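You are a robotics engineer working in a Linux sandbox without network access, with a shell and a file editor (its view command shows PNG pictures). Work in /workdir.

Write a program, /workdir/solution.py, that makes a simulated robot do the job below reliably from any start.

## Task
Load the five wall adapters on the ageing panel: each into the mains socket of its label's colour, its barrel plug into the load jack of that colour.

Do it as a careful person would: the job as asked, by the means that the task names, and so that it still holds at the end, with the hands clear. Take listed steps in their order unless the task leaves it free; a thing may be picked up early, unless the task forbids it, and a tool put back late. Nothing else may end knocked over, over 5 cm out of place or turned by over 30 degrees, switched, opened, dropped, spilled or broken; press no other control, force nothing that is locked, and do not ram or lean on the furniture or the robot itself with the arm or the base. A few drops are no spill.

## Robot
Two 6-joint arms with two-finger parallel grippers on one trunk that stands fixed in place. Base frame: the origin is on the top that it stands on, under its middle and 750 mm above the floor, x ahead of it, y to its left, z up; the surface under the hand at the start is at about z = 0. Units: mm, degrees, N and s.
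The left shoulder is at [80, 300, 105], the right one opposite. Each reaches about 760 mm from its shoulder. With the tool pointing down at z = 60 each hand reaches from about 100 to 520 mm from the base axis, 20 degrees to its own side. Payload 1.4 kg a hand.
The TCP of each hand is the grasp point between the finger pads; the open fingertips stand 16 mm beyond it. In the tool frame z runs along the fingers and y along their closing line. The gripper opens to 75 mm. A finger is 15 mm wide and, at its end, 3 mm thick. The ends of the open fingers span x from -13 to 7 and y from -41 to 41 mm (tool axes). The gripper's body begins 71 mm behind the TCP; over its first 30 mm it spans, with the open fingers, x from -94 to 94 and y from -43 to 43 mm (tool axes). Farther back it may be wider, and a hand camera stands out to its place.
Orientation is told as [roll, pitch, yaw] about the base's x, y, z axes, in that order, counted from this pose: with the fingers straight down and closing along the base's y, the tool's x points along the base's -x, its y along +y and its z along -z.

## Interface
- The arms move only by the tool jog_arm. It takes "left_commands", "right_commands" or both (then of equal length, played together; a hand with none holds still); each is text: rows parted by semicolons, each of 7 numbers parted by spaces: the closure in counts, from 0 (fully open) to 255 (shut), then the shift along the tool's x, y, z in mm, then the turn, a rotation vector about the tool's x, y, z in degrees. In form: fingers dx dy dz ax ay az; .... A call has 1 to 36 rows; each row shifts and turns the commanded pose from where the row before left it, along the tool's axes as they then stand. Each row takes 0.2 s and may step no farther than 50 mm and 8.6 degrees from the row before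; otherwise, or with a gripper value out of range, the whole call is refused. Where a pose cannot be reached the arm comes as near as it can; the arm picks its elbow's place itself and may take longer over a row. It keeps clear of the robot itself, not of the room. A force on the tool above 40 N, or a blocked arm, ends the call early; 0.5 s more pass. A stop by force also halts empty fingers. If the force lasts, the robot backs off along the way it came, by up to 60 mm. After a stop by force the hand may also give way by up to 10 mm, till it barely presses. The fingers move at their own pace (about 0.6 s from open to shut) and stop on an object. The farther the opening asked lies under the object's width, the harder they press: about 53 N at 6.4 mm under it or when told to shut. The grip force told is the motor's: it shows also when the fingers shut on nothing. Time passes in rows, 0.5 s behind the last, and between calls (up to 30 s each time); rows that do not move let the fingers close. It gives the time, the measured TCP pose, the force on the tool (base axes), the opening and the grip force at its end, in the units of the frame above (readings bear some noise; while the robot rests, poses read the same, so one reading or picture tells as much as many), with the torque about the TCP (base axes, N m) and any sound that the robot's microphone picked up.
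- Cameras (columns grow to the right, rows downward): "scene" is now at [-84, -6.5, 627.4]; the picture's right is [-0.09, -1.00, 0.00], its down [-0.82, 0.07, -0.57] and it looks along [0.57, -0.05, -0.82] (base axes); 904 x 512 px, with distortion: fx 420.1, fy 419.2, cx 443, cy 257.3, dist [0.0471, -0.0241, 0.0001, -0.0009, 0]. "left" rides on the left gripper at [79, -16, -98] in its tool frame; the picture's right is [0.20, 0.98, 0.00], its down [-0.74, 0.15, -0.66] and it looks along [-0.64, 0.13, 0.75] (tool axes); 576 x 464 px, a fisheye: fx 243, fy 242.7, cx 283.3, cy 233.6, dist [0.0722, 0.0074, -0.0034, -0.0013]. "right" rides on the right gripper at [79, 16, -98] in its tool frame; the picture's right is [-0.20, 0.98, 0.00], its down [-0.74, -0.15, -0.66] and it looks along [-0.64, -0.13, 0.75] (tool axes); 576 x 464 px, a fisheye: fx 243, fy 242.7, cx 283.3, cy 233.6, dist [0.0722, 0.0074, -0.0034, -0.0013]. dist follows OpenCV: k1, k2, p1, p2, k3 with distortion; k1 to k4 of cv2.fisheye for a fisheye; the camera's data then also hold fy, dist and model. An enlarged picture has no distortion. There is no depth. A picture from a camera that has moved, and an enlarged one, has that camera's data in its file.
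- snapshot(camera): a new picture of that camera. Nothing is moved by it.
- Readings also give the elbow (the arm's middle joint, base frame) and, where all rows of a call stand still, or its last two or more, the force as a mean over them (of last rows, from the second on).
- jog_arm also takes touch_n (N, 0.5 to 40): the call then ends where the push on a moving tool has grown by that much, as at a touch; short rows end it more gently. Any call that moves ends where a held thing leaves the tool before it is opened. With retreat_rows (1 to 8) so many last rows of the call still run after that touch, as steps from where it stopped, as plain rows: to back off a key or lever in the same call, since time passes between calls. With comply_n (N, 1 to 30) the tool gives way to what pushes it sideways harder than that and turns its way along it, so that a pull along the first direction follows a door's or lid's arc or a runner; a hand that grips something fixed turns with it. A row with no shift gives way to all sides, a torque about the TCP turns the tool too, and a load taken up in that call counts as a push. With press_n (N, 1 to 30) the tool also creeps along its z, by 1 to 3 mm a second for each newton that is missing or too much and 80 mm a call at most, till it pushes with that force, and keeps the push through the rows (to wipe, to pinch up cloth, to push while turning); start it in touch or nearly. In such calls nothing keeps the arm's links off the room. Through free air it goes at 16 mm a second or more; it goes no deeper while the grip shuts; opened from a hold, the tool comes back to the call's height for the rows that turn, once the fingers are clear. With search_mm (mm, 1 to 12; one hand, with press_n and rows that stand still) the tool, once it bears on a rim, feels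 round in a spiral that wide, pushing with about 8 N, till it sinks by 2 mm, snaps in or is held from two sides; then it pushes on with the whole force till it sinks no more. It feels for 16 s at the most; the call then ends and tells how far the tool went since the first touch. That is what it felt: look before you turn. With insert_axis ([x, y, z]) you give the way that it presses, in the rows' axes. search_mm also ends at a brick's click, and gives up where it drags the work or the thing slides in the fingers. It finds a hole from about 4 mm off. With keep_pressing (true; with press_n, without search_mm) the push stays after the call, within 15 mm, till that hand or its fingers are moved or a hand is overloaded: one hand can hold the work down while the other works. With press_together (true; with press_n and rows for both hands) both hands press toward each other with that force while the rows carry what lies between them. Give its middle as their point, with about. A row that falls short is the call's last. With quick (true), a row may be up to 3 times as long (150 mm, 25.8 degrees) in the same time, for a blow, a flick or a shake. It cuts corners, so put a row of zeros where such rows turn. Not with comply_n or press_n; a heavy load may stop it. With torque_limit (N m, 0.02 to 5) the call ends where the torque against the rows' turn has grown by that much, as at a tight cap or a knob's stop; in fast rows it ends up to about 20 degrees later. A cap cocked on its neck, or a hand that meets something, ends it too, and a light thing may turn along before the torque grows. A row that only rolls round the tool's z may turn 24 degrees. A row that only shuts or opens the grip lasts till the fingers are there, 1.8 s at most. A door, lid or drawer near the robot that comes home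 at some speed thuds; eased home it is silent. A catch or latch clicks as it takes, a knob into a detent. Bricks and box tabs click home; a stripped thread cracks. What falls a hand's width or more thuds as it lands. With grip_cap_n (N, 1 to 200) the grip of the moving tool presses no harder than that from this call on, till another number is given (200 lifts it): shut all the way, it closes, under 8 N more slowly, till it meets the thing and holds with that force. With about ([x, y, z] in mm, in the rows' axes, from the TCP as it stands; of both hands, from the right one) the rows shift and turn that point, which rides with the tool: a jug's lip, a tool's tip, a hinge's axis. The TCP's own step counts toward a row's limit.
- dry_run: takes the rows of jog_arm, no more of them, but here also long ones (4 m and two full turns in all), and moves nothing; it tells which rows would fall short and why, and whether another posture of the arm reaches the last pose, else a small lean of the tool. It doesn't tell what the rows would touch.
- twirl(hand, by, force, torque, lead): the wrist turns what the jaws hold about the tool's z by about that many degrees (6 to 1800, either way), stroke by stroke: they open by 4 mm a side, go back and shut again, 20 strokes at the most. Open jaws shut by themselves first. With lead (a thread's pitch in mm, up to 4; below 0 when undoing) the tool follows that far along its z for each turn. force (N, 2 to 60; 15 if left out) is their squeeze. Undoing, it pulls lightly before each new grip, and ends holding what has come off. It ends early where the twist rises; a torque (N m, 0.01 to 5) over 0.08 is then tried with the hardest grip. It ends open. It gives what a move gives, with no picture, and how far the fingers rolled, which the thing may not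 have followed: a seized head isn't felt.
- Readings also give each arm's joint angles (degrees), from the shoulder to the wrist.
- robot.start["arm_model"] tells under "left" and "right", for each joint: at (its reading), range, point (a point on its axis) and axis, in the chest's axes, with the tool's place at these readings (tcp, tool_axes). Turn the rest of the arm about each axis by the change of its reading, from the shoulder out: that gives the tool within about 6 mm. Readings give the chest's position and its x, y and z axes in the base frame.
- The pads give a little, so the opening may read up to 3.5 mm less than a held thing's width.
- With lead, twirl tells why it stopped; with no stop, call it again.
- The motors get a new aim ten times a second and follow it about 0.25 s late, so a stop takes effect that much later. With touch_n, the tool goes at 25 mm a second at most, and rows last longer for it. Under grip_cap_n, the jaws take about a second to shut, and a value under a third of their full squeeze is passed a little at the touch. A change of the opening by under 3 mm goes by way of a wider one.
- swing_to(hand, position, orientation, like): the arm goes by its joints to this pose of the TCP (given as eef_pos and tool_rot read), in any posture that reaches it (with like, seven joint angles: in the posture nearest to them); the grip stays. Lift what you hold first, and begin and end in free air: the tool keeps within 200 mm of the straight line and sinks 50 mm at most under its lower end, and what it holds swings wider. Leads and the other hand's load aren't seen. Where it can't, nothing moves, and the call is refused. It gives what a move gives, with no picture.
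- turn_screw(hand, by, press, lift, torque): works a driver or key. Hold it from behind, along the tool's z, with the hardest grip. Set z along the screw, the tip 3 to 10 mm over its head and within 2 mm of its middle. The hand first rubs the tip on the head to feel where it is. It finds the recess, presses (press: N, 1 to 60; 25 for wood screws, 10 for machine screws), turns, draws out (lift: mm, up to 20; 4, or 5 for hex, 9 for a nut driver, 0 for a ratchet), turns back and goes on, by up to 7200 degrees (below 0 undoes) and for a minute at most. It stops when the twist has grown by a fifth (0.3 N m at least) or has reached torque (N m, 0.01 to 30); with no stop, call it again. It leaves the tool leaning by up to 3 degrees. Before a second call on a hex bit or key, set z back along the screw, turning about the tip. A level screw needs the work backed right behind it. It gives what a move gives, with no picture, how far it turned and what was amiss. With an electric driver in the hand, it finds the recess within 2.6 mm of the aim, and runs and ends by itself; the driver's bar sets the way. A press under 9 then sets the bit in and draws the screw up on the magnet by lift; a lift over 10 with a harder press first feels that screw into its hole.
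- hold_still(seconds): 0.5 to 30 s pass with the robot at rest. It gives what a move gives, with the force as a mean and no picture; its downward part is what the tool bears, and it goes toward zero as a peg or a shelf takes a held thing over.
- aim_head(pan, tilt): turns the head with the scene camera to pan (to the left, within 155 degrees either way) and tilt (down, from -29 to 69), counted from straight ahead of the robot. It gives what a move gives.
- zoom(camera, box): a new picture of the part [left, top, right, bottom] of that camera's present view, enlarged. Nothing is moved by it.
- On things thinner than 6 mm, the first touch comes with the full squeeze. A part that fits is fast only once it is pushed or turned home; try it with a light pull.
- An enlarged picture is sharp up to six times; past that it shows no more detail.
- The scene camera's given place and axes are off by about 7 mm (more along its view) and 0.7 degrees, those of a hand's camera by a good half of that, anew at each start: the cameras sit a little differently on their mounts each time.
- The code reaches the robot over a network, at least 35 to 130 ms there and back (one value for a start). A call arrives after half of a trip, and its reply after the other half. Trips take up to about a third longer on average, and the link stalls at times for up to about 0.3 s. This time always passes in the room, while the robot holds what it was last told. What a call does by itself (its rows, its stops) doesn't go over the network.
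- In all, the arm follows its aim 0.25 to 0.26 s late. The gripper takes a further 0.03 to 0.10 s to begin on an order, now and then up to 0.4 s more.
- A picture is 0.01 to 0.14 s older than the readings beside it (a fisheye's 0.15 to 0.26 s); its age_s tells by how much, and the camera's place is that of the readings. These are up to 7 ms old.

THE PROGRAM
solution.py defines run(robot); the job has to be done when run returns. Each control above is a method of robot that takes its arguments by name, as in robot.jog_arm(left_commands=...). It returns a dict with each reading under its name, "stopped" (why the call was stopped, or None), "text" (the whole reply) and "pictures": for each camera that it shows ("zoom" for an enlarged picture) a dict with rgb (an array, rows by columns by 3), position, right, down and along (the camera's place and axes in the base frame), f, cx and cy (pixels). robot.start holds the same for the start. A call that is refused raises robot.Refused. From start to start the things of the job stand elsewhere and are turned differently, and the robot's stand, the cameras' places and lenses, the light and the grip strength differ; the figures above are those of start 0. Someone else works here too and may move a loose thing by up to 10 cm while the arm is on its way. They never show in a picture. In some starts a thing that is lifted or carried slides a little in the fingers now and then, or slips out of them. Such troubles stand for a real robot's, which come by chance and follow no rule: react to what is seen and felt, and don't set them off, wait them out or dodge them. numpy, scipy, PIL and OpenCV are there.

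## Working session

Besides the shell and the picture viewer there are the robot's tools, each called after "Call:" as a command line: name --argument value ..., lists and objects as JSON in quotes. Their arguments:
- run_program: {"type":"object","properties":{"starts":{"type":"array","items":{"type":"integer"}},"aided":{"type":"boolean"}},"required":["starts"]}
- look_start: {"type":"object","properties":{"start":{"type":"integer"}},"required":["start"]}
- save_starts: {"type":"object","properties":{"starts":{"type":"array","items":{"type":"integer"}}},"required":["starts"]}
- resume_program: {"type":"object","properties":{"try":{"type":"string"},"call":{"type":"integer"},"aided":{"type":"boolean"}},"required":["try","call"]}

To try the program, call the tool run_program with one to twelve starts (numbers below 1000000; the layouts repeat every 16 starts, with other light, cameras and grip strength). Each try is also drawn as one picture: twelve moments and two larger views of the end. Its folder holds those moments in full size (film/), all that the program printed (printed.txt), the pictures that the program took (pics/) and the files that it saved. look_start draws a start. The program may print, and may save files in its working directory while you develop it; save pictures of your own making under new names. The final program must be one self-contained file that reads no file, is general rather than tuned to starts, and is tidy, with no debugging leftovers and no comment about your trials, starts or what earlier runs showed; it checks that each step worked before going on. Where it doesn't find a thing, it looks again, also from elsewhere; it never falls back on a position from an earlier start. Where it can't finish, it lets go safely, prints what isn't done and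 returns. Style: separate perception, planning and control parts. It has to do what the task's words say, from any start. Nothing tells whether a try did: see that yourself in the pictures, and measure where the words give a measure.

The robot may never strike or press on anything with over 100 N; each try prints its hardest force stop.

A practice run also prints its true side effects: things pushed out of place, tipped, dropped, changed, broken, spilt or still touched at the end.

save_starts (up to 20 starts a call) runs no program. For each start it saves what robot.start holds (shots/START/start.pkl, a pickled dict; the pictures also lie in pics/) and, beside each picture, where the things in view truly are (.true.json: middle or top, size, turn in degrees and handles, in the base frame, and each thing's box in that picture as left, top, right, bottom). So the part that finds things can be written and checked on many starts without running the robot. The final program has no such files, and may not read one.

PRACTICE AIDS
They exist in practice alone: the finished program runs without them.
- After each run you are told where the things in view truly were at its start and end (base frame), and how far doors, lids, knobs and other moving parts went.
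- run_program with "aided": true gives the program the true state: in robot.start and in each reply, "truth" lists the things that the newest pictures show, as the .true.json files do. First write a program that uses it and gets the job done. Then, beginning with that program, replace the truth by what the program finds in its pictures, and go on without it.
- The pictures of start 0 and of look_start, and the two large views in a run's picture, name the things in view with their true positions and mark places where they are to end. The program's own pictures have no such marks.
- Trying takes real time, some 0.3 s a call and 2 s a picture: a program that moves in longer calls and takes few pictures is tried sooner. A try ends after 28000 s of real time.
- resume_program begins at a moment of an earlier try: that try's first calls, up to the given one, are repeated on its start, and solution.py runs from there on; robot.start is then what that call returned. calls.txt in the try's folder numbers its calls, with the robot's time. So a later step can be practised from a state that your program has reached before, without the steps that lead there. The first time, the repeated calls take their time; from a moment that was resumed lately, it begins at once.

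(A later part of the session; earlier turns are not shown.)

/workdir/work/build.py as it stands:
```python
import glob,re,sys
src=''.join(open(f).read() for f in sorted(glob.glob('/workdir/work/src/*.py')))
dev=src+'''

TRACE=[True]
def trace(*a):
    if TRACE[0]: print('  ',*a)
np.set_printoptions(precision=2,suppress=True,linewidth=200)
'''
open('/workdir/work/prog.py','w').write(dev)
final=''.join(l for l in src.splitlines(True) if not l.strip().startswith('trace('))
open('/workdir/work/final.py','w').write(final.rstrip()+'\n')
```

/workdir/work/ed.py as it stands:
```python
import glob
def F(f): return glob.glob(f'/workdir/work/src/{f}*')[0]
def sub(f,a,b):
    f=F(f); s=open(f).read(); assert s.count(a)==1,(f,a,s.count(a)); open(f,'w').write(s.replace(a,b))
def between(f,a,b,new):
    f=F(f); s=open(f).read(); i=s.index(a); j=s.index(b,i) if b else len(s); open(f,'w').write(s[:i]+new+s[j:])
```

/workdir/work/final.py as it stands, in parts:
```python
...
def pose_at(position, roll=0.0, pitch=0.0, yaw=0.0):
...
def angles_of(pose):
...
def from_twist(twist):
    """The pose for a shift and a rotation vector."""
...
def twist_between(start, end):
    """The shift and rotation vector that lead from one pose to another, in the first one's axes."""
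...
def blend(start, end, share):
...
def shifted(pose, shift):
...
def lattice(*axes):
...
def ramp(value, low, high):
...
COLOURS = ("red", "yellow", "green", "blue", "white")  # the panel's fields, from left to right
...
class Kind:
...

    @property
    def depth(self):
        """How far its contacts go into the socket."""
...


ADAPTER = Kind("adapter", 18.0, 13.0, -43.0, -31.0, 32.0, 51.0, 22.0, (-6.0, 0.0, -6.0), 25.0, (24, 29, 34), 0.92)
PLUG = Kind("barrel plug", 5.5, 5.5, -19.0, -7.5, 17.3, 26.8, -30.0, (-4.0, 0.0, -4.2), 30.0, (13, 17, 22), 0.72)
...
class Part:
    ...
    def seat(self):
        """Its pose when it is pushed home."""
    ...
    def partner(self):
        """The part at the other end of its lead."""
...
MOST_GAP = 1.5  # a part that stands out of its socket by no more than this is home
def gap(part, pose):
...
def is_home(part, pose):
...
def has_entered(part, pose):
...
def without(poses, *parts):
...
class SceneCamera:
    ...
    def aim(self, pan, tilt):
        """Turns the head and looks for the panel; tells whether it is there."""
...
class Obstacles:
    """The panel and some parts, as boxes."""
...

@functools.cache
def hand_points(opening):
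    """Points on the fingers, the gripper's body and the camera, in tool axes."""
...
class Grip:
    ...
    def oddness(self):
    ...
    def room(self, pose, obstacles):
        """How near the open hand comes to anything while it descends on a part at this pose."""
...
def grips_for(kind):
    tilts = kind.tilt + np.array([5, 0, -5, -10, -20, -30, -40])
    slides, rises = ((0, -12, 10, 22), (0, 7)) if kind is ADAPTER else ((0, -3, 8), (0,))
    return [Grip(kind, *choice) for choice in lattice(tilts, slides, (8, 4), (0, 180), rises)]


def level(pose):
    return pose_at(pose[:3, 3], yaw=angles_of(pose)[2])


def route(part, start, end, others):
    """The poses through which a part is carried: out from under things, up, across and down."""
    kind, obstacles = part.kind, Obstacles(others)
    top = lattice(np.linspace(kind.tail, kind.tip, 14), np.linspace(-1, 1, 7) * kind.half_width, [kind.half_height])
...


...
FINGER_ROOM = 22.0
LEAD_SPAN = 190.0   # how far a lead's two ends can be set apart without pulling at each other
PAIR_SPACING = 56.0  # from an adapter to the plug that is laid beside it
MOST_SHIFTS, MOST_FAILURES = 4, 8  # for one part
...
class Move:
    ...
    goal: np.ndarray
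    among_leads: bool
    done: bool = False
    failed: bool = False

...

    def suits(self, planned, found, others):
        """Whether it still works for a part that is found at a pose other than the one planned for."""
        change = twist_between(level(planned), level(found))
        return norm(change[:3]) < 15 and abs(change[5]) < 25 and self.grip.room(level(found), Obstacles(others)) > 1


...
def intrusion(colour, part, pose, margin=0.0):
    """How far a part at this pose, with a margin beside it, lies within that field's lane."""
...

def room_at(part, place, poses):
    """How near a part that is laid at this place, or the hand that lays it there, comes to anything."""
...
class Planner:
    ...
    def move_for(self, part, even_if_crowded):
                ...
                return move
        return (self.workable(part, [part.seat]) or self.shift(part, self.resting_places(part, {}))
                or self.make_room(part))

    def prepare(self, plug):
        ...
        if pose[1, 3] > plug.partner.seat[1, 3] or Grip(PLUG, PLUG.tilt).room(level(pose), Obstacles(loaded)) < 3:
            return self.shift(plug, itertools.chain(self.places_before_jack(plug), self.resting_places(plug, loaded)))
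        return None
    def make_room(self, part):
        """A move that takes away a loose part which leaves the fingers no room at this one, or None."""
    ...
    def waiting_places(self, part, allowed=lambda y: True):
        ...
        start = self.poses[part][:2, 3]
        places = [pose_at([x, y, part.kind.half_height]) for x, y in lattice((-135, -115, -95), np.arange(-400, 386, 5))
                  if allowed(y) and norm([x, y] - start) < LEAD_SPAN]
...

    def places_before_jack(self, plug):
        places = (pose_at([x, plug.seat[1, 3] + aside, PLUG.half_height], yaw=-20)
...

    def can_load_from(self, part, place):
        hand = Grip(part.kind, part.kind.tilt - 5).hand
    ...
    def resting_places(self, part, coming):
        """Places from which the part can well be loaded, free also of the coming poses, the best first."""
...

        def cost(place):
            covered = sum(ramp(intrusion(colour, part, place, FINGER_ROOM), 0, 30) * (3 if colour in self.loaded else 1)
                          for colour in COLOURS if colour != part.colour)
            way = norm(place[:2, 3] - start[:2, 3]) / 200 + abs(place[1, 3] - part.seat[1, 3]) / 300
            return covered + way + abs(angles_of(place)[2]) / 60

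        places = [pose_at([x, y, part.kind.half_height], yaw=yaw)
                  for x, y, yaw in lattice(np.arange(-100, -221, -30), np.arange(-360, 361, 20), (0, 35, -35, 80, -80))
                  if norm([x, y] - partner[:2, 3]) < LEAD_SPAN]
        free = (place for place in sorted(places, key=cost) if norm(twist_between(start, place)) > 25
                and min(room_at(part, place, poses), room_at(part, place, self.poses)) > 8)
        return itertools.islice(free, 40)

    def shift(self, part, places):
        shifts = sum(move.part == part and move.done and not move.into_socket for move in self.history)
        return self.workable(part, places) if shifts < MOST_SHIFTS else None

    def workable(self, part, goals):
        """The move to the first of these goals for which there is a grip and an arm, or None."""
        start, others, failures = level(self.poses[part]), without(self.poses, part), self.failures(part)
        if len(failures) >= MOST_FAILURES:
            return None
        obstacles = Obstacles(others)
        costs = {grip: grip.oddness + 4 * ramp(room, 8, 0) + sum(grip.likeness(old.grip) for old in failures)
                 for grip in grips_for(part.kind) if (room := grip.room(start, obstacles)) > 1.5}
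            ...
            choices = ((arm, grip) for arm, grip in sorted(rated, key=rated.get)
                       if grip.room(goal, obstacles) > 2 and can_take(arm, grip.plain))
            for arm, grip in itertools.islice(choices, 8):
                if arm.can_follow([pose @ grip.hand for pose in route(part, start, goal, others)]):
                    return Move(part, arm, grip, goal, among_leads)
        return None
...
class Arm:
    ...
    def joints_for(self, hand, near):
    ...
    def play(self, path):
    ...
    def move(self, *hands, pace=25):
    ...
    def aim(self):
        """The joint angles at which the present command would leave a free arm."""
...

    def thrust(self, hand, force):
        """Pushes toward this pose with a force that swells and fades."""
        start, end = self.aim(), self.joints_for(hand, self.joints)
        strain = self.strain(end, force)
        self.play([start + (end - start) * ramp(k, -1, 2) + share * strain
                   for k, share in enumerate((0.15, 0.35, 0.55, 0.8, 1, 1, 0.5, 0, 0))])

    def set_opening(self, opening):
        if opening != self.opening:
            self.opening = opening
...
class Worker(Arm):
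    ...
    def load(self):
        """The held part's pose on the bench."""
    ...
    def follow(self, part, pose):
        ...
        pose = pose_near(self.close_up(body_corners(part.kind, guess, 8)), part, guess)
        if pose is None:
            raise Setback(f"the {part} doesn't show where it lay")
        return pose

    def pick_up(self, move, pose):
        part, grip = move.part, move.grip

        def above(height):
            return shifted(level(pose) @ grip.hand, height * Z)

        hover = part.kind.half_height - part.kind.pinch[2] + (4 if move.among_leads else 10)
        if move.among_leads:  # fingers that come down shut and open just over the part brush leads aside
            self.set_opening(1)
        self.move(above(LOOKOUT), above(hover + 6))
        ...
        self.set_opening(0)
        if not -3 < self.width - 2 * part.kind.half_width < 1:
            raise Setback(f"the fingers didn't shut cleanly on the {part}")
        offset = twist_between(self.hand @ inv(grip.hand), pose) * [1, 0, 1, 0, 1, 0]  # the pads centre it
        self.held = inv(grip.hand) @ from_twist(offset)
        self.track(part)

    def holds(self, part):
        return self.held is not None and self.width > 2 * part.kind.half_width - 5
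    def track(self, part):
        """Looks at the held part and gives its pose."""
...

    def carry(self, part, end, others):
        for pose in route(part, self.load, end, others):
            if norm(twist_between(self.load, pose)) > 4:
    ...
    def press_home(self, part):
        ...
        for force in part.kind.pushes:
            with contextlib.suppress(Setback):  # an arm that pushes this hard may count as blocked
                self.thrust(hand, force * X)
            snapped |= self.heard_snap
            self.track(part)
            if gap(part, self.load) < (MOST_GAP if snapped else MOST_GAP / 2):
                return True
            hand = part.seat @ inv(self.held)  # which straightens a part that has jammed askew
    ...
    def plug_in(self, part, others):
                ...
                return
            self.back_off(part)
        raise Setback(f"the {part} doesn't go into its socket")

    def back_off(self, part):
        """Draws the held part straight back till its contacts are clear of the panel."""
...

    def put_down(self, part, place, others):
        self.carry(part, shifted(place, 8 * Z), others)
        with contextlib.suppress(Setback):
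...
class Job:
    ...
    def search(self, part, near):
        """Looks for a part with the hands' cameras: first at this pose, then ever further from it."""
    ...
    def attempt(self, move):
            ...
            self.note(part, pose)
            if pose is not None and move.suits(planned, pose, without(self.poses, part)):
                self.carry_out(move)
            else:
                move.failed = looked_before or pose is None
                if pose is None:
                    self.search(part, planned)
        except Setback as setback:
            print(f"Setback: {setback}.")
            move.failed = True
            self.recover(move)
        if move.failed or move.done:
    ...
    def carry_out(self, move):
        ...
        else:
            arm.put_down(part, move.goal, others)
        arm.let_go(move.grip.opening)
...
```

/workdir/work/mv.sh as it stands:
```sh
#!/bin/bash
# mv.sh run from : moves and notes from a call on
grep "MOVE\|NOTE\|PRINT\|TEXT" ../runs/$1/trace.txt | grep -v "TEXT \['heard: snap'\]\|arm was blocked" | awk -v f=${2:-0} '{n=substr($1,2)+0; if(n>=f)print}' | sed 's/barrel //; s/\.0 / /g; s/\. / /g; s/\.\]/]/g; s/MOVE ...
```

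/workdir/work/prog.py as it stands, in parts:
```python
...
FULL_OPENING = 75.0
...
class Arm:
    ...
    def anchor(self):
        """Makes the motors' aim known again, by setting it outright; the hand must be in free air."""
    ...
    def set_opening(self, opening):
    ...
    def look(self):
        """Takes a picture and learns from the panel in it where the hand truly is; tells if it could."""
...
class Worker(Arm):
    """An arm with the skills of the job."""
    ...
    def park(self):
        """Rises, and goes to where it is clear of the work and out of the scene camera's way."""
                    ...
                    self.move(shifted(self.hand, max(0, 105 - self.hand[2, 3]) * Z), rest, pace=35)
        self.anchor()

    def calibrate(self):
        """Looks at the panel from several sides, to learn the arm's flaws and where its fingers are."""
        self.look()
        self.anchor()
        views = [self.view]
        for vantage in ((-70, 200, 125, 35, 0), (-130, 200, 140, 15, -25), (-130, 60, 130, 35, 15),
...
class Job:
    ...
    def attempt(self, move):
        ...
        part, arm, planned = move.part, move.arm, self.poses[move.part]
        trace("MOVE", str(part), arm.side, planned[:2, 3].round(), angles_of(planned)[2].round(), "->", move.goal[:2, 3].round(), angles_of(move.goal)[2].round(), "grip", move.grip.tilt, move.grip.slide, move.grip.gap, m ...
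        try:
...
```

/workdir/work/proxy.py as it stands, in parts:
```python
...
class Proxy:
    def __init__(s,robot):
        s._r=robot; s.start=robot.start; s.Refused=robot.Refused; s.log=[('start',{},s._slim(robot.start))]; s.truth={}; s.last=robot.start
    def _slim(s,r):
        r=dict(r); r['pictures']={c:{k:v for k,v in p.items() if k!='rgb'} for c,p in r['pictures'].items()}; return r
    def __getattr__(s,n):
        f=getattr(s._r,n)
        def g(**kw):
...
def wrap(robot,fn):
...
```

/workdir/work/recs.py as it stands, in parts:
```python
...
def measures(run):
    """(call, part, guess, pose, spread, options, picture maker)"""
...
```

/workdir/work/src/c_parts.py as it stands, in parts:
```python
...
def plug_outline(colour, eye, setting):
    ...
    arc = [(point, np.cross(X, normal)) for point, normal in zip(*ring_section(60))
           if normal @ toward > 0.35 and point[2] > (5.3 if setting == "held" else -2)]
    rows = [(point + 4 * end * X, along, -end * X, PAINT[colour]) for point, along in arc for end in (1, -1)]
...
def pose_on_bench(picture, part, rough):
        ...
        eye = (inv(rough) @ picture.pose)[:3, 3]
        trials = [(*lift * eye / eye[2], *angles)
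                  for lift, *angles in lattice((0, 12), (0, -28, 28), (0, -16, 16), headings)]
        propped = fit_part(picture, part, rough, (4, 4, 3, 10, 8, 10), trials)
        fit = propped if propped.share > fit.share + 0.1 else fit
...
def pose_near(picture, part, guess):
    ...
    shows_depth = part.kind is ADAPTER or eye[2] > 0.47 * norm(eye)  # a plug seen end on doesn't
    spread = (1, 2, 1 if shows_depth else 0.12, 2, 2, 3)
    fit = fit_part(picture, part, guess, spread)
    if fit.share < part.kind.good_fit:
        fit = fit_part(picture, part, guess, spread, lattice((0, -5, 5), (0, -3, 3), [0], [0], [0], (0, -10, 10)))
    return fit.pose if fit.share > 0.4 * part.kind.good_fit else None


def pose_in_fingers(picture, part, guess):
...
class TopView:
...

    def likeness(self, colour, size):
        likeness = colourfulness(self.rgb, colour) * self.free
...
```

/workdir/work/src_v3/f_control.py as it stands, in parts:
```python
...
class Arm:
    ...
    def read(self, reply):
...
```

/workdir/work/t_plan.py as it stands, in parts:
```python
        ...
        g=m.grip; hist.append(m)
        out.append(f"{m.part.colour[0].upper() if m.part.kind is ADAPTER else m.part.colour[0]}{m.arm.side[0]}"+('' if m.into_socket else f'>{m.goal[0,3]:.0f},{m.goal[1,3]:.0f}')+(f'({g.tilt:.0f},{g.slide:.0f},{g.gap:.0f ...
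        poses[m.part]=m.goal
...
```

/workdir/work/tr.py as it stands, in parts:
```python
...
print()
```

```bash
cd /workdir/work && python3 - <<'E'
from ed import *
# perception
sub('c_','''           if normal @ toward > 0.35 and point[2] > (5.3 if setting == "held" else -2)]''',
'''           if (point[2] > 5.3 if setting == "held" else point[2] > -2 and normal @ toward > 0.35)]''')
sub('c_','''    spread = (1, 2, 1 if shows_depth else 0.12, 2, 2, 3)
    fit = fit_part(picture, part, guess, spread)
    if fit.share < part.kind.good_fit:
        fit = fit_part(picture, part, guess, spread, lattice((0, -5, 5), (0, -3, 3), [0], [0], [0], (0, -10, 10)))
''','''    spread = (1, 2, 1 if shows_depth else 0.12, 2, 2, 3)
    setting = "seated" if has_entered(part, guess) else "lying"
    fit = fit_part(picture, part, guess, spread, setting=setting)
    if fit.share < part.kind.good_fit:
        nudges = lattice((0, -5, 5), (0, -3, 3), [0], [0], [0], (0, -10, 10))
        fit = fit_part(picture, part, guess, spread, nudges, setting)
''')
# grips
between('e_','    @property\n    def oddness','    def likeness','''    def oddness(self, usual):
        return (abs(self.tilt - usual.tilt) / 10 + abs(self.slide) / 10 + abs(self.gap - usual.gap) / 3
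                + self.turn / 90 + abs(self.rise - usual.rise) / 2)

''')
sub('e_','((0, -3, 8), (0,))','((0, -3, 8), (0, 3))')
sub('e_','''@functools.cache
def grips_for''','''DRAGGING_GRIP = Grip(PLUG, 10, gap=4, rise=3)  # slim, and above leads that lie on the bench


@functools.cache
def grips_for''')
sub('e_','''    return pose_at(pose[:3, 3], yaw=angles_of(pose)[2])
''','''    """The pose by which a part is gripped: as if it lay level, unless its nose points steeply down."""
    _, pitch, yaw = angles_of(pose)
    return pose_at(pose[:3, 3], 0, max(0, pitch - 8), yaw)
''')
sub('e_','''def route(part, start, end, others):
    """The poses through which a part is carried: out from under things, up, across and down."""
''','''def route(part, start, end, others, dragged=False):
    """The poses through which a part is carried: out from under things, up, across and down."""
    if dragged:
        return [shifted(start, 3 * Z), blend(shifted(start, 3 * Z), end, 0.5), end]
''')
sub('e_','''    among_leads: bool
    done''','''    among_leads: bool
    dragged: bool
    done''')
sub('e_','''PAIR_SPACING = 56.0 ''','''LOOP_PLAY = 140.0    # how far a loaded field's loop can be swept aside
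PAIR_SPACING = 56.0 ''')
sub('e_','''        return (self.workable(part, [part.seat]) or self.shift(part, self.resting_places(part, {}))
                or self.make_room(part))
''','''        return (self.drag_clear(part) or self.workable(part, [part.seat])
                or self.shift(part, self.resting_places(part, {})) or self.make_room(part))

    def drag_clear(self, part):
        """A move that drags a plug out of another field's loop, or None. Lifted there, it would be threaded through."""
        def in_loop(pose, margin):
            return any(intrusion(colour, part, pose, margin) for colour in self.loaded - {part.colour})

        start = level(self.poses[part])
        if part.kind is ADAPTER or not in_loop(start, 0):
            return None
        places = (place for place in self.resting_places(part, {})
                  if norm(place[:2, 3] - start[:2, 3]) < LOOP_PLAY and not in_loop(place, FINGER_ROOM)
                  and all(room_at(part, blend(start, place, share), self.poses) > 2 for share in (0.3, 0.5, 0.75)))
        return self.shift(part, itertools.islice(places, 6), dragged=True)
''')
sub('e_','''            return self.shift(plug, itertools.chain(self.places_before_jack(plug), self.resting_places(plug, loaded)))''',
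'''            return self.shift(plug, self.resting_places(plug, loaded))''')
between('e_','    def places_before_jack','    def can_load_from','')
between('e_','        def cost(place):\n            covered','    def workable','''        def cost(place):
            covered = sum(ramp(intrusion(colour, part, place, FINGER_ROOM), 0, 30) * (3 if colour in self.loaded else 1)
                          for colour in COLOURS if colour != part.colour)
            way = norm(place[:2, 3] - start[:2, 3]) / 200 + norm(place[:2, 3] - part.seat[:2, 3]) / 200
            return covered + way + abs(angles_of(place)[2]) / 60

        spots = lattice(np.arange(-100, -221, -30), np.arange(-360, 361, 20), (0, 35, -35, 80, -80))
        places = sorted((lying(part, *spot) for spot in spots if norm(spot[:2] - partner[:2, 3]) < LEAD_SPAN), key=cost)
        if part.kind is PLUG and is_home(part.partner, partner):
            before_jack = lattice(part.seat[1, 3] + [0, 10, -10], (-120, -100))
            places = [lying(part, x, y, -20) for y, x in before_jack] + places
        free = (place for place in places if norm(twist_between(start, place)) > 25
                and min(room_at(part, place, poses), room_at(part, place, self.poses)) > 8)
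        return (place for place in itertools.islice(free, 50) if self.can_load_from(part, place))

    def shift(self, part, places, dragged=False):
        shifts = sum(move.part == part and move.done and not move.into_socket for move in self.history)
        return self.workable(part, places, dragged) if shifts < MOST_SHIFTS else None

''')
sub('e_','''        places = [pose_at([x, y, part.kind.half_height]) for x, y in lattice((-135, -115, -95), np.arange(-400, 386, 5))''',
'''        places = [lying(part, x, y) for x, y in lattice((-135, -115, -95), np.arange(-400, 386, 5))''')
sub('e_','''def room_at(part, place, poses):''','''def lying(part, x, y, yaw=0.0):
    return pose_at([x, y, part.kind.half_height], yaw=yaw)


def room_at(part, place, poses):''')
sub('e_','def workable(self, part, goals):','def workable(self, part, goals, dragged=False):')
sub('e_','''        obstacles = Obstacles(others)
        costs = {grip: grip.oddness + 4''','''        obstacles, usual = Obstacles(others), DRAGGING_GRIP if dragged else Grip(part.kind, part.kind.tilt)
        costs = {grip: grip.oddness(usual) + 4''')
sub('e_','if grip.room(goal, obstacles) > 2 and','if grip.room(goal, obstacles) > 2 and grip.room(goal, Obstacles({})) > 5 and')
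sub('e_','''route(part, start, goal, others)]):
                    return Move(part, arm, grip, goal, among_leads)''','''route(part, start, goal, others, dragged)]):
                    return Move(part, arm, grip, goal, among_leads, dragged)''')
# control
between('f_','    def thrust','    def set_opening','''    def thrust(self, hand, force):
        """Pushes toward this pose with a force that swells and fades."""
        start, end = self.aim(), self.joints_for(hand, self.joints)
        strain = self.strain(end, force)
        with contextlib.suppress(Setback):  # an arm that pushes hard may count as blocked
            self.play([start + (end - start) * ramp(k, -1, 2) + share * strain
                       for k, share in enumerate((0.15, 0.35, 0.55, 0.8, 1, 1, 0.5, 0, 0))])

''')
sub('g_','''    def carry(self, part, end, others):
        for pose in route(part, self.load, end, others):''','''    def carry(self, part, end, others, dragged=False):
        for pose in route(part, self.load, end, others, dragged):''')
sub('g_','''            with contextlib.suppress(Setback):  # an arm that pushes this hard may count as blocked
                self.thrust(hand, force * X)
            snapped |= self.heard_snap
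''','''            self.thrust(hand, force * X)
            if self.heard_snap:
                snapped = True
                self.thrust(hand, 0.75 * force * X)  # the snap comes a little before the end of the way
''')
sub('g_','''            self.back_off(part)
        raise''','''            self.back_off(part)
            if gap(part, self.track(part)) < 2 * MOST_GAP:  # what withstands that pull is fast already
                return
        raise''')
sub('g_','''    def put_down(self, part, place, others):
        self.carry(part, shifted(place, 8 * Z), others)''','''    def put_down(self, part, place, others, dragged=False):
        self.carry(part, shifted(place, 8 * Z), others, dragged)''')
sub('h_','''            if pose is not None and move.suits(planned, pose, without(self.poses, part)):
                self.carry_out(move)
            else:
                trace("NOTE elsewhere", None if pose is None else (pose[:3, 3], angles_of(pose)))
                move.failed = looked_before or pose is None
                if pose is None:
                    self.search(part, planned)
        except Setback as setback:
            print(f"Setback: {setback}.")
''','''            if pose is None:
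                trace("NOTE not there")
                move.failed = True
                self.search(part, planned)
            elif not move.suits(planned, pose, without(self.poses, part)):
                trace("NOTE elsewhere", pose[:3, 3], angles_of(pose))
                move.failed = looked_before
            elif part not in self.seated:
                self.carry_out(move)
        except Exception as setback:  # whatever it was, the hand has to come free
            trace("NOTE" if not isinstance(setback, Setback) else "exc", __import__("traceback").format_exc()[-400:] * (not isinstance(setback, Setback)))
            print(f"Setback: {setback}.")
''')
sub('h_','arm.put_down(part, move.goal, others)','arm.put_down(part, move.goal, others, move.dragged)')
sub('h_','move.grip.turn, move.among_leads)','move.grip.turn, move.grip.rise, "*" * move.among_leads, "DRAG" * move.dragged)')
E
sed -i 's/if g.oddness else/if g!=Grip(g.kind,g.kind.tilt) else/; s/+.\*.\*m.among_leads/+"*"*m.among_leads+"D"*m.dragged/' t_plan.py
python3 build.py && python3 t_plan.py 0 1 2 3 4 5 6 7 8 9 10 11 12 13 14 15; cat t_find.py | head -30; awk '{n=substr($1,2)+0; if(n>=908&&n<=911)print}' ../runs/016_start6/trace.txt | cut -c1-170; python3 shows.py 4 400 16.6:897,909,910,911
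```

```text
0 -42 10 Yl>-135,360 yl>-135,300 br>-135,-380 Br>-135,-320 Rl rl wr>-120,-258 Wr wr* yl>-120,84 Yl yl* Gr gr Br br* 19s
1 -7 10 Yl>-135,360 yl>-135,300 Rl rl br>-135,-380 Br>-135,-320 wr>-120,-258 Wr wr* yl>-120,84 Yl yl* Gr gl(35,0,8) Br br* 20s
2 -3 10 Yl>-135,360 yl>-135,300 br>-135,-380 Br>-135,-320 Rl rl wr>-120,-258 Wr wr* yl>-120,84 Yl yl* Gr gl(35,0,8) Br br* 21s
3 54 10 Yl>-135,360 yl>-135,300 Rl rl br>-135,-380 Br>-135,-320 wr>-120,-258 Wr wr* yl>-120,84 Yl yl* Gl gl Br br* 20s
4 -49 10 Yl>-135,360 yl>-135,300 Rl rl br>-135,-380 Br>-135,-320 wr>-120,-258 Wr wr* yl>-120,84 Yl yl* Gr gr Br br* 18s
5 -43 10 Yl>-135,360 yl>-135,300 Rl rl br>-135,-380 Br>-135,-320 wr>-120,-258 Wr wr* yl>-120,84 Yl yl* Gr gr Br br* 16s
6 -54 10 br>-135,-380 Br>-135,-320 yl>-135,300 Rl rl wr>-120,-258 Wr wr* yl>-120,84 Yl yl* Gr gr Br br* 16s
7 -56 10 Yl>-135,360 yl>-135,300 br>-135,-380 Br>-135,-320 wr>-120,-258(30,0,4) Wr wr* Rl rl yl>-120,84 Yl yl* Gr gr Br br* 15s
8 -50 10 Yl>-135,360 yl>-135,300 br>-135,-380 Br>-135,-320 Rl rl wr>-120,-258 Wr wr* yl>-120,84 Yl yl* Gr gr Br br* 20s
9 -5 10 Yl>-135,360 yl>-135,300 br>-135,-380 Rl rl Br>-135,-320 wr>-120,-258 Wr wr* yl>-120,84 Yl yl* Gr gl(35,0,8) Br br* 19s
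10 -52 10 br>-135,-380 Yl>-135,360 yl>-135,300 Br>-135,-320 Rl rl wr>-120,-258 Wr wr* yl>-120,84 Yl yl* Gr gr Br br* 22s
11 42 10 Yl>-135,360 yl>-135,300 Rl rl br>-135,-380 Br>-135,-320 wr>-120,-258 Wr wr* yl>-120,84 Yl yl* Gr(30,0,8) gl Br br* 21s
12 -39 10 Yl>-135,360 yl>-135,300 Rl rl br>-135,-380 Br>-135,-320 wr>-120,-258 Wr wr* yl>-120,84 Yl yl* Gr gr* Br br* 22s
13 42 10 Yl>-135,360 yl>-135,300 Rl rl br>-135,-380 Br>-135,-320 wr>-120,-258 Wr wr* yl>-120,84 Yl yl* Gl gl Br br* 19s
14 28 10 br>-135,-380 Br>-135,-320 yl>-135,310 Rl rl wr>-120,-258 Wr wr* yl>-120,84 Yl yl* Gl gl Br br* 16s
15 -47 10 Yl>-135,360 yl>-135,300 Rl rl br>-135,-380 Br>-135,-320 wr>-120,-258 Wr wr* yl>-120,84 Yl yl* Gr gr Br br* 17s
from recs import *; import sys,time; from t_sur import shift_of,true_pose
sh=[0]
prog.trace=lambda *a: sh.__setitem__(0,a[1]) if a[0]=='on bench' else None
ims=[];lab=[];E={ADAPTER:[],PLUG:[]}
for run in sys.argv[1:]:
    log=load(run); B=shift_of(run); truth={}; TR={}
    for n,l in enumerate(log):
        for t in l[2].get('truth') or []: truth[t['name']]=t
        TR[n]=dict(truth)
    last=None
    for n,part,g,pose,sp,op,pic in measures(run):
        if sp[0]!=4: continue
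        T=true_pose(B,TR[n][tname(part)],part)
        key=(str(part),*T[:3,3].round(),round(angles_of(g)[2]/40))
        if key==last: continue
        last=key; p=pic(); t=time.time(); q=pose_on_bench(p,part,g); t=time.time()-t
        e=None if q is None else np.r_[(q@pose_at(3.5*X*(part.kind is PLUG)*0))[:3,3]-T[:3,3],(angles_of(q)[2]-angles_of(T)[2]+180)%360-180]
        if q is None or norm(e[:3])>5 or abs(e[3])>8 or sh[0]<.6:
            print(run,n,part,sh[0],e if e is None else e.round(),angles_of(q).round() if q is not None else '',f'{t:.1f}s')
            q=g if q is None else q
            ims.append(draw(p,q,[(part_outline(part,(inv(q)@p.pose)[:3,3],'lying')[:,0],(0,255,0))],size=310)); lab.append(f'{run[-1]} {n} {sh[0]}')
        else: E[part.kind].append([*e,sh[0]])
for k,v in E.items(): print(k.name,len(v),*np.percentile(v,[2,50,98],axis=0))
if ims: show(ims[:24],lab[:24],6)
[908] fix 121 0.26
[909] detect blue barrel plug [-186.12 -169.38 -138. ] 0.68
[910] measure lying 6 0.21 [-184.42 -169.29 5.62] [3.51 3.74 -146.71] [-1.33 1.07 0.12 3.79 3.46 -8.82]
[910] measure lying 36 0.33 [-192.17 -171. 20.38] [45.35 8.74 23.13] [5.58 -2.85 14.88 -1.02 63.26 146.18]
[911] measure lying 6 0.22 [-185.25 -167.62 5.43] [4.85 -4.04 -157.35] [-0.22 1.14 -0.07 4.28 -4.66 -15.16]
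[911] measure lying 36 0.36 [-189.15 -169.65 12.15] [44.42 -23.57 -151.72] [4.1 0.33 6.65 41.67 -25.97 0.01]
[911] NOTE elsewhere None
[911] NOTE search blue barrel plug [-186.12 -166.86]
```

View /workdir/work/a.png

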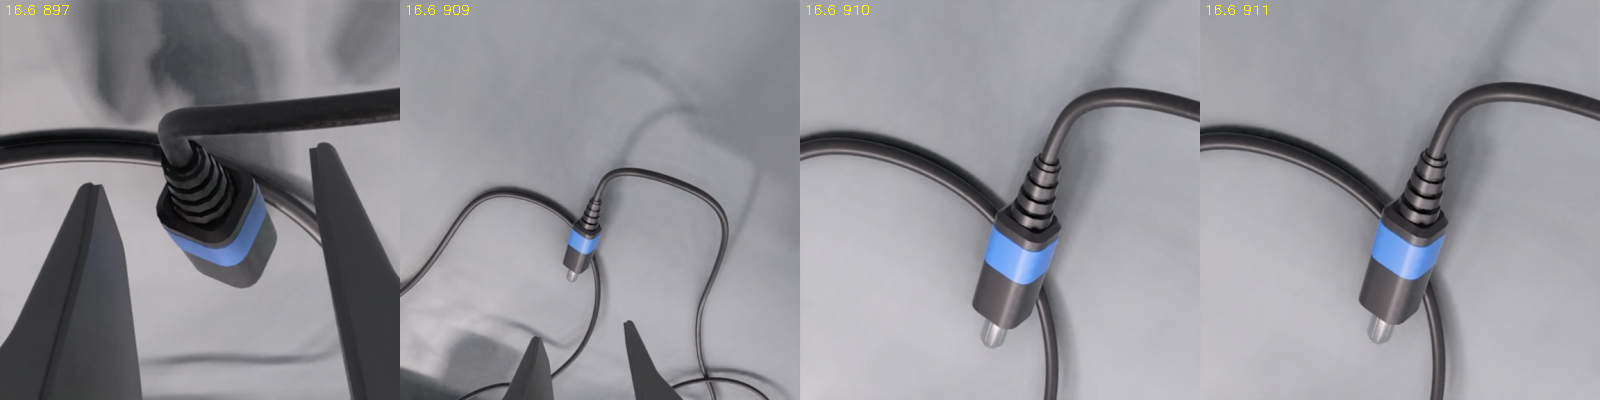

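```bash
cd /workdir/work && cat recs.py && python3 - <<'E'
from ed import *
sub('c_','''        trials = [(*lift * eye / eye[2], *angles)
                  for lift, *angles in lattice((0, 12), (0, -28, 28), (0, -16, 16), headings)]
''','''        attitudes = list(lattice((0, 12), (0, -28, 28), (0, -16, 16), headings))
        if part.kind is PLUG:  # an arched lead may stand it on its nose
            attitudes += list(lattice([14], (0, 45), (30, 55), range(0, 360, 30)))
        trials = [(*lift * eye / eye[2], *angles) for lift, *angles in attitudes]
''')
sub('e_','''        return norm(change[:3]) < 15 and abs(change[5]) < 25 and''','''        return norm(change[:3]) < 15 and norm(change[3:]) < 25 and''')
between('e_','    def drag_clear','        places = (place for place in self.resting','''    def drag_clear(self, part):
        """A move that drags a plug from where it can't well be lifted, or None.

        Lifted within another field's loop, it would be threaded through that loop.
        """
        def in_loop(pose, margin):
            return any(intrusion(colour, part, pose, margin) for colour in self.loaded - {part.colour})

        start, last = level(self.poses[part]), [move for move in self.history if move.part == part][-2:]
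        stubborn = sum(move.failed and not move.dragged for move in last) == 2
        if part.kind is ADAPTER or has_entered(part, start) or not (stubborn or in_loop(start, 0)):
            return None
''')
sub('g_','''        if not -3 < self.width - 2 * part.kind.half_width < 1:''','''        if not -3 < self.width - 2 * part.kind.half_width < (5 if move.dragged else 1):''')
sub('g_','''        self.held = inv(grip.hand) @ from_twist(offset)
        self.track(part)
''','''        self.held = inv(grip.hand) @ from_twist(offset)
        if not move.dragged:
            self.track(part)
''')
E
python3 build.py; python3 - <<'E'
from recs import *; import time
prog.TRACE[0]=False
for run,a,b in (('016_start6',868,1100),('016_start43',715,777)):
  for n,part,g,pose,sp,op,pic in measures(run):
    if a<=n<=b and sp[2]==1 and sp[0]==4:
        t=time.time(); q=pose_on_bench(pic(),part,g); print(n,None if q is None else (q[:3,3].round(),angles_of(q).round()),round(time.time()-t,1))
E
python3 tr.py 16.6 blue,plug 900 1000
```

```text
from prog import *; from lib import *; import prog, mont, os
TRACE[0]=False
def measures(run):
    """(call, part, guess, pose, spread, options, picture maker)"""
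    log=load(run); z=None
    for n,l in enumerate(log):
        for k in l[2].get('kept',[]):
            if k[0]=='zoom': z=(n,k)
            if k[0]=='measure':
                part=Part(k[1],ADAPTER if k[2]=='adapter' else PLUG)
                yield z[0],part,k[3],k[4],k[5],k[6],(lambda z=z:Picture(data(run,z[0],log),z[1][2]).seen_from(z[1][1]))
def draw(p,pose,sets,half=38,size=460):
    c=p.project(pose[:3,3]); s=p.focal[0]/norm(pose[:3,3]-p.pose[:3,3]); k=size/(2*half*s)
    M=np.array([[k,0,size/2-k*c[0]],[0,k,size/2-k*c[1]]])
    im=cv2.warpAffine(bgr((np.maximum(p.rgb,0)/255)**.6*255),M,(size,size),flags=cv2.INTER_CUBIC)
    for pts,col in sets:
        for u in p.project(carry_points(pose,pts)): cv2.circle(im,tuple((M@np.r_[u,1]).round().astype(int)),1,col,-1)
    return im
def show(ims,lab,cols=4):
    if os.path.exists('a.png'): os.remove('a.png')
    mont.mont(ims,'a.png',cols,None,lab)
871 (array([-189., -169.,   10.]), array([36., 19., 11.])) 1.1
884 (array([-192., -169.,   17.]), array([40., 20., 11.])) 0.9
885 (array([-188., -169.,   12.]), array([-54.,  19.,  11.])) 0.1
910 (array([-189., -170.,   12.]), array([30., 14., 10.])) 1.1
911 (array([-189., -170.,   12.]), array([30., 14., 10.])) 1.3
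916 None 1.1
921 (array([-193., -168.,   15.]), array([ 10.,  39., -63.])) 1.2
970 (array([-191., -171.,   13.]), array([30., 15., 10.])) 1.2
971 (array([-191., -171.,   11.]), array([30., 14., 10.])) 1.1
976 None 1.1
981 None 1.1
1030 (array([-190., -171.,   12.]), array([29., 15., 10.])) 1.2
1031 (array([-190., -170.,   11.]), array([30., 15., 10.])) 1.3
1036 None 1.1
1041 None 1.2
1090 (array([-191., -171.,   11.]), array([29., 15., 10.])) 1.1
1091 (array([-191., -171.,   11.]), array([30., 15., 10.])) 1.2
1096 None 1.2
721 (array([-165., -245.,   12.]), array([   2.,   20., -100.])) 0.1
756 (array([-168., -246.,   11.]), array([  5.,  22., -90.])) 0.1
900 [240.0, -220.0, 11.0] 123.0; 
```

```bash
cd /workdir/work && sed -n '664,674p' ../runs/016_start43/calls.txt | cut -c1-90; python3 - <<'E'
s=open('proxy.py').read()
s=s.replace("        s._r=robot; s.start=robot.start;","""        st=robot.start
        for c in ('scene','left','right'):
            if c not in st['pictures']: st['pictures'][c]=robot.snapshot(camera=c)['pictures'][c]
        if 'arm_model' not in st: st['arm_model']=pickle.load(open('/workdir/shots/0/start.pkl','rb'))['arm_model']
        s._r=robot; s.start=robot.start;""")
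open('proxy.py','w').write(s)
E
grep -n "balance\|self.opening = FULL" src/f_control.py | head
```

```text
664 739.0 s jog_arm
665 741.1 s jog_arm
666 741.2 s snapshot
667 741.4 s zoom
668 744.7 s jog_arm
669 744.8 s zoom
670 744.9 s zoom
671 745.0 s zoom
672 746.4 s dry_run
673 746.5 s dry_run
674 752.2 s jog_arm
110:        self.opening = FULL_OPENING
111:        self.balance = white_balance(robot.start["pictures"][side]["rgb"])
112:        self.view = Picture(robot.start["pictures"][side], self.balance)
260:        return Picture(self.robot.snapshot(camera=self.side)["pictures"][self.side], self.balance)
289:        trace("@", "zoom", self.view.pose, self.balance)
290:        return Picture(reply["pictures"]["zoom"], self.balance).seen_from(self.view.pose)
```

Call:
resume_program --try "016_start43" --call 668 --aided true

```text
start 43: the program ran to its end; ended at 779 s after 31 calls; force stops 0; side effects: none; picture: runs/017_start43/film.png
truly, at the start (base frame, mm): red-label adapter lead middle [201.0, 189.0, 4.0]; red-label wall adapter middle [301.0, 196.0, 13.0], turned -106.0 degrees; red-ring barrel plug middle [295.0, 137.0, 6.0], turned -106.0 degrees; yellow-label adapter lead middle [234.0, 238.0, 4.0]; yellow-label wall adapter middle [298.0, 316.0, 13.0], turned -59.0 degrees; yellow-ring barrel plug middle [336.0, 272.0, 6.0], turned -59.0 degrees; green-label adapter lead middle [232.0, -137.0, 4.0]; green-label wall adapter middle [300.0, -63.0, 13.0], turned -63.0 degrees; green-ring barrel plug middle [336.0, -110.0, 6.0], turned -63.0 degrees; blue-label adapter lead middle [246.0, -190.0, 4.0]; blue-label wall adapter middle [346.0, -186.0, 13.0], turned -107.0 degrees; blue-ring barrel plug middle [339.0,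 -245.0, 6.0], turned -107.0 degrees; white-label adapter lead middle [238.0, 55.0, 4.0]; white-label wall adapter middle [335.0, 79.0, 13.0], turned -96.0 degrees; white-ring barrel plug middle [340.0, 20.0, 6.0], turned -96.0 degrees; burn-in chart middle [629.0, 241.0, 94.0], turned -94.0 degrees
truly, at the end (base frame, mm): red-label adapter lead middle [338.0, 231.0, 33.0]; red-label wall adapter middle [397.0, 300.0, 42.0], turned -90.0 degrees; red-ring barrel plug middle [412.0, 248.0, 42.0], turned -90.0 degrees; yellow-label adapter lead middle [330.0, 192.0, 34.0]; yellow-label wall adapter middle [397.0, 186.0, 42.0], turned -90.0 degrees; yellow-ring barrel plug middle [412.0, 134.0, 42.0], turned 24.0 degrees; green-label adapter lead middle [330.0, 6.0, 20.0]; green-label wall adapter middle [398.0, 72.0, 42.0], turned -90.0 degrees; green-ring barrel plug middle [412.0, 20.0, 42.0], turned -90.0 degrees; blue-label adapter lead middle [320.0, -63.0, 13.0]; blue-label wall adapter middle [397.0, -42.0, 42.0], turned -90.0 degrees; blue-ring barrel plug middle [266.0, -188.0, 7.0], turned 163.0 degrees; white-label adapter lead middle [308.0, -182.0, 25.0]; white-label wall adapter middle [397.0, -156.0, 42.0], turned -90.0 degrees; white-ring barrel plug middle [411.0, -208.0, 43.0], turned -90.0 degrees; green terminal block middle [339.0, 543.0, 19.0], turned 0.0 degrees
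Stopped: the left camera doesn't make out the panel and its own fingers.
Not plugged in: red adapter, yellow adapter, green adapter, blue adapter, white adapter, red barrel plug, yellow barrel plug, green barrel plug, blue barrel plug, white barrel plug.
real 53s cpu 5s calls 29
```

Call:
resume_program --try "016_start38" --call 648 --aided true

```text
start 38: the program ran to its end; ended at 747 s after 32 calls; force stops 0; side effects: none; picture: runs/018_start38/film.png
truly, at the start (base frame, mm): red-label adapter lead middle [250.0, 37.0, 4.0]; red-label wall adapter middle [336.0, 88.0, 13.0], turned -79.0 degrees; red-ring barrel plug middle [357.0, 33.0, 6.0], turned -79.0 degrees; yellow-label adapter lead middle [276.0, 249.0, 4.0]; yellow-label wall adapter middle [364.0, 295.0, 13.0], turned -82.0 degrees; yellow-ring barrel plug middle [382.0, 239.0, 6.0], turned -82.0 degrees; green-label adapter lead middle [213.0, -197.0, 4.0]; green-label wall adapter middle [306.0, -159.0, 13.0], turned -88.0 degrees; green-ring barrel plug middle [318.0, -217.0, 6.0], turned -88.0 degrees; blue-label adapter lead middle [247.0, -262.0, 4.0]; blue-label wall adapter middle [345.0, -284.0, 13.0], turned -122.0 degrees; blue-ring barrel plug middle [323.0, -338.0, 6.0], turned -122.0 degrees; white-label adapter lead middle [212.0, -52.0, 4.0]; white-label wall adapter middle [312.0, -41.0, 13.0], turned -104.0 degrees; white-ring barrel plug middle [308.0, -100.0, 6.0], turned -104.0 degrees; green terminal block middle [339.0, 443.0, 19.0], turned 0.0 degrees
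truly, at the end (base frame, mm): red-label adapter lead middle [309.0, 169.0, 21.0]; red-label wall adapter middle [398.0, 200.0, 42.0], turned -90.0 degrees; red-ring barrel plug middle [412.0, 148.0, 42.0], turned -90.0 degrees; yellow-label adapter lead middle [309.0, 59.0, 21.0]; yellow-label wall adapter middle [397.0, 86.0, 42.0], turned -90.0 degrees; yellow-ring barrel plug middle [412.0, 34.0, 42.0], turned -90.0 degrees; green-label adapter lead middle [326.0, -90.0, 19.0]; green-label wall adapter middle [397.0, -28.0, 42.0], turned -90.0 degrees; green-ring barrel plug middle [412.0, -80.0, 42.0], turned -90.0 degrees; blue-label adapter lead middle [318.0, -146.0, 12.0]; blue-label wall adapter middle [397.0, -142.0, 42.0], turned -90.0 degrees; blue-ring barrel plug middle [250.0, -259.0, 6.0], turned 168.0 degrees; white-label adapter lead middle [309.0, -276.0, 21.0]; white-label wall adapter middle [397.0, -256.0, 41.0], turned -90.0 degrees; white-ring barrel plug middle [412.0, -308.0, 42.0], turned -90.0 degrees; green terminal block middle [339.0, 443.0, 19.0], turned 0.0 degrees
Stopped: the left camera doesn't make out the panel and its own fingers.
Not plugged in: red adapter, yellow adapter, green adapter, blue adapter, white adapter, red barrel plug, yellow barrel plug, green barrel plug, blue barrel plug, white barrel plug.
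real 54s cpu 5s calls 30
```

```bash
cd /workdir/work; ls ../runs | tail -3; for r in $(ls ../runs | tail -2); do ./mv.sh $r 0; done
```

```text
016_start6
017_start43
018_start38
[23] PRINT Stopped: the left camera doesn't make out the panel and its own fingers.
[27] TEXT ['right hand out of reach, approached as far as the arm can: row 3 (row 3: joint 4 at its end (1 is 
[28] PRINT Not plugged in: red adapter, yellow adapter, green adapter, blue adapter, white adapter, red plug, 
[14] TEXT ['left hand out of reach, approached as far as the arm can: row 3 (row 3: the arm would meet the oth
[22] PRINT Stopped: the left camera doesn't make out the panel and its own fingers.
[23] TEXT ['left hand out of reach, approached as far as the arm can: row 4 (row 4: the arm would meet the oth
[29] PRINT Not plugged in: red adapter, yellow adapter, green adapter, blue adapter, white adapter, red plug, 
```

```bash
cd /workdir/work && python3 - <<'E'
from ed import *
sub('f_','        self.opening = FULL_OPENING\n','        self.opening = min(self.width, FULL_OPENING)\n')
sub('g_','''        self.look()
        self.anchor()
        views''','''        self.anchor()
        self.set_opening(FULL_OPENING)
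        self.look()
        views''')
E
python3 build.py; cat > dev_solution.py <<'E'
import sys; sys.path.insert(0,'/workdir/work')
import proxy,prog,shutil
def run(robot):
    shutil.copy('/workdir/work/prog.py','prog_used.py')
    if robot.start['time']>1:
        init=prog.Worker.__init__
        def parked(s,*a): init(s,*a); s.park()
        prog.Worker.__init__=parked
    proxy.wrap(robot,prog.run)
E
cp dev_solution.py ../solution.py
```

```text
(no output)
```

Call:
resume_program --try "016_start43" --call 668 --aided true

```text
start 43: the program ran to its end; ended at 1547 s after 694 calls; force stops 0; side effects: none; picture: runs/019_start43/film.png
truly, at the start (base frame, mm): red-label adapter lead middle [201.0, 189.0, 4.0]; red-label wall adapter middle [301.0, 196.0, 13.0], turned -106.0 degrees; red-ring barrel plug middle [295.0, 137.0, 6.0], turned -106.0 degrees; yellow-label adapter lead middle [234.0, 238.0, 4.0]; yellow-label wall adapter middle [298.0, 316.0, 13.0], turned -59.0 degrees; yellow-ring barrel plug middle [336.0, 272.0, 6.0], turned -59.0 degrees; green-label adapter lead middle [232.0, -137.0, 4.0]; green-label wall adapter middle [300.0, -63.0, 13.0], turned -63.0 degrees; green-ring barrel plug middle [336.0, -110.0, 6.0], turned -63.0 degrees; blue-label adapter lead middle [246.0, -190.0, 4.0]; blue-label wall adapter middle [346.0, -186.0, 13.0], turned -107.0 degrees; blue-ring barrel plug middle [339.0, -245.0, 6.0], turned -107.0 degrees; white-label adapter lead middle [238.0, 55.0, 4.0]; white-label wall adapter middle [335.0, 79.0, 13.0], turned -96.0 degrees; white-ring barrel plug middle [340.0, 20.0, 6.0], turned -96.0 degrees; burn-in chart middle [629.0, 241.0, 94.0], turned -94.0 degrees
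truly, at the end (base frame, mm): red-label adapter lead middle [338.0, 231.0, 33.0]; red-label wall adapter middle [397.0, 300.0, 42.0], turned -90.0 degrees; red-ring barrel plug middle [412.0, 248.0, 42.0], turned -90.0 degrees; yellow-label adapter lead middle [330.0, 192.0, 34.0]; yellow-label wall adapter middle [397.0, 186.0, 42.0], turned -90.0 degrees; yellow-ring barrel plug middle [412.0, 134.0, 42.0], turned 24.0 degrees; green-label adapter lead middle [326.0, 6.0, 23.0]; green-label wall adapter middle [398.0, 72.0, 42.0], turned -90.0 degrees; green-ring barrel plug middle [412.0, 20.0, 42.0], turned -90.0 degrees; blue-label adapter lead middle [325.0, -45.0, 17.0]; blue-label wall adapter middle [397.0, -42.0, 42.0], turned -90.0 degrees; blue-ring barrel plug middle [299.0, -96.0, 7.0], turned -142.0 degrees; white-label adapter lead middle [342.0, -133.0, 28.0]; white-label wall adapter middle [397.0, -156.0, 42.0], turned -90.0 degrees; white-ring barrel plug middle [411.0, -207.0, 42.0], turned -93.0 degrees; green terminal block middle [339.0, 543.0, 19.0], turned 0.0 degrees
Setback: the left hand is caught on something.
Setback: the fingers don't get round the blue barrel plug.
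Setback: the fingers don't get round the blue barrel plug.
Setback: the right arm was held up: out of reach.
Setback: the blue barrel plug hasn't stayed home.
Setback: the blue barrel plug doesn't go into its socket.
Not plugged in: blue barrel plug.
real 1846s cpu 91s calls 692
```

Call:
resume_program --try "016_start38" --call 648 --aided true

```text
start 38: the program ran to its end; ended at 888 s after 164 calls; force stops 0; side effects: none; picture: runs/020_start38/film.png
truly, at the start (base frame, mm): red-label adapter lead middle [250.0, 37.0, 4.0]; red-label wall adapter middle [336.0, 88.0, 13.0], turned -79.0 degrees; red-ring barrel plug middle [357.0, 33.0, 6.0], turned -79.0 degrees; yellow-label adapter lead middle [276.0, 249.0, 4.0]; yellow-label wall adapter middle [364.0, 295.0, 13.0], turned -82.0 degrees; yellow-ring barrel plug middle [382.0, 239.0, 6.0], turned -82.0 degrees; green-label adapter lead middle [213.0, -197.0, 4.0]; green-label wall adapter middle [306.0, -159.0, 13.0], turned -88.0 degrees; green-ring barrel plug middle [318.0, -217.0, 6.0], turned -88.0 degrees; blue-label adapter lead middle [247.0, -262.0, 4.0]; blue-label wall adapter middle [345.0, -284.0, 13.0], turned -122.0 degrees; blue-ring barrel plug middle [323.0, -338.0, 6.0], turned -122.0 degrees; white-label adapter lead middle [212.0, -52.0, 4.0]; white-label wall adapter middle [312.0, -41.0, 13.0], turned -104.0 degrees; white-ring barrel plug middle [308.0, -100.0, 6.0], turned -104.0 degrees; green terminal block middle [339.0, 443.0, 19.0], turned 0.0 degrees
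truly, at the end (base frame, mm): red-label adapter lead middle [309.0, 169.0, 21.0]; red-label wall adapter middle [398.0, 200.0, 42.0], turned -90.0 degrees; red-ring barrel plug middle [412.0, 148.0, 42.0], turned -90.0 degrees; yellow-label adapter lead middle [309.0, 59.0, 21.0]; yellow-label wall adapter middle [397.0, 86.0, 42.0], turned -90.0 degrees; yellow-ring barrel plug middle [412.0, 34.0, 42.0], turned -90.0 degrees; green-label adapter lead middle [324.0, -90.0, 20.0]; green-label wall adapter middle [397.0, -28.0, 42.0], turned -90.0 degrees; green-ring barrel plug middle [412.0, -80.0, 42.0], turned -90.0 degrees; blue-label adapter lead middle [344.0, -131.0, 21.0]; blue-label wall adapter middle [397.0, -142.0, 42.0], turned -90.0 degrees; blue-ring barrel plug middle [412.0, -194.0, 42.0], turned -90.0 degrees; white-label adapter lead middle [310.0, -276.0, 20.0]; white-label wall adapter middle [397.0, -256.0, 42.0], turned -90.0 degrees; white-ring barrel plug middle [412.0, -308.0, 42.0], turned -90.0 degrees; green terminal block middle [339.0, 443.0, 19.0], turned 0.0 degrees
All five adapters and their plugs are home.
real 249s cpu 14s calls 162
```

```bash
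cd /workdir/work; for r in $(ls ../runs | tail -2); do echo $r; ./mv.sh $r 0; done
```

```text
019_start43
[40] search red adapter [-14 262]
[44] found (([-31, 250, 42]), ([-0, -0, 0]))
[45] search yellow adapter [-13 139]
[49] found (([-31, 136, 42]), ([0, -0, 0 ]))
[50] search green adapter [-14 17]
[54] found (([-32 , 24, 41]), ([-0, -0, -0]))
[55] search blue adapter [-158 -235]
[67] found (([-31, -91, 42]), ([0, -0, 0]))
[68] search red plug [-14 262]
[72] found (([-17, 198, 42]), ([1, -0, 0]))
[73] search yellow plug [-13 139]
[77] found (([-16, 84, 42]), ([1, -0, 0]))
[78] search green plug [-14 17]
[82] found (([-16, -29, 42 ]), ([0, -0, 0]))
[85] blue plug left [-159 -235] -110 -> [-17 -144] 0 grip 35 0 8 0 0 
[111]  left hand is caught on something.
[125] search white plug [-66 178 ]
[171] found (([-15, -256, 42]), ([-1, 0, -0]))
[175] blue plug left [-158 -237] -96 -> [-120 -144] -20 grip 30 -3 4 0 3 * DRAG
[209] blue plug right [-135 -148] -160 -> [-120 -144] -20 grip 0 -3 8 180 0 * 
[213] elsewhere [-141 -149 18] [26 7 -13]
[219] blue plug right [-142 -149] -14 -> [-17 -144] 0 grip 30 -3 8 0 0 * 
[239]  fingers don't get round the blue plug.
[246] blue plug right [-143 -150] 138 -> [-17 -144] 0 grip 25 0 4 0 0 * 
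[250] elsewhere [-140 -148 8] [37 -1 -31 ]
[256] blue plug right [-140 -149] -31 -> [-17 -144] 0 grip 30 0 4 0 0 * 
[260] elsewhere [-150 -139 20] [-48 5 -31]
[267] blue plug right [-151 -139] -31 -> [-120 -144] -20 grip 10 8 4 0 3 * DRAG
[271] elsewhere [-141 -147 8] [39 2 -29]
[281] white adapter left [-92 155] 16 -> [-100 -200] 0 grip 30 -12 8 0 0 * 
020_start38
[37] search red adapter [-14 262]
[41] found (([-31, 250, 42]), ([0, -0, -0]))
[42] search yellow adapter [-32 136]
[46] found (([-32, 136, 42]), ([-0, -0, -0]))
[47] search green adapter [-14 8]
[51] found (([-31, 22, 41]), ([-0 , -0, -0]))
[52] search blue adapter [-176 -203]
[64] found (([-32, -91, 41]), ([-0, -1, -0 ]))
[65] search white adapter [-32 -206]
[69] found (([-31, -205 , 42]), ([-0, -1, 0]))
[70] search yellow plug [-32 136]
[74] found (([-16, 84, 42 ]), ([-1 , -0, -0]))
[75] search white plug [-31 -205 ]
[79] found (([-16, -257, 42]), ([0, -0, 0]))
[80] search red plug [-14 262]
[84] found (([-16 , 198, 42 ]), ([0, -0, -0]))
[85] search green plug [-14 8]
[89] found (([-16 , -30, 42]), ([1 , -0, 0]))
[93] blue plug right [-177 -204] -110 -> [-120 -144] -20 grip 0 0 4 0 3 * DRAG
[120] blue plug right [-120 -148] -18 -> [-17 -144] 0 grip 30 0 8 0 0 * 
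[161] PRINT All five adapters and their plugs are home.
```

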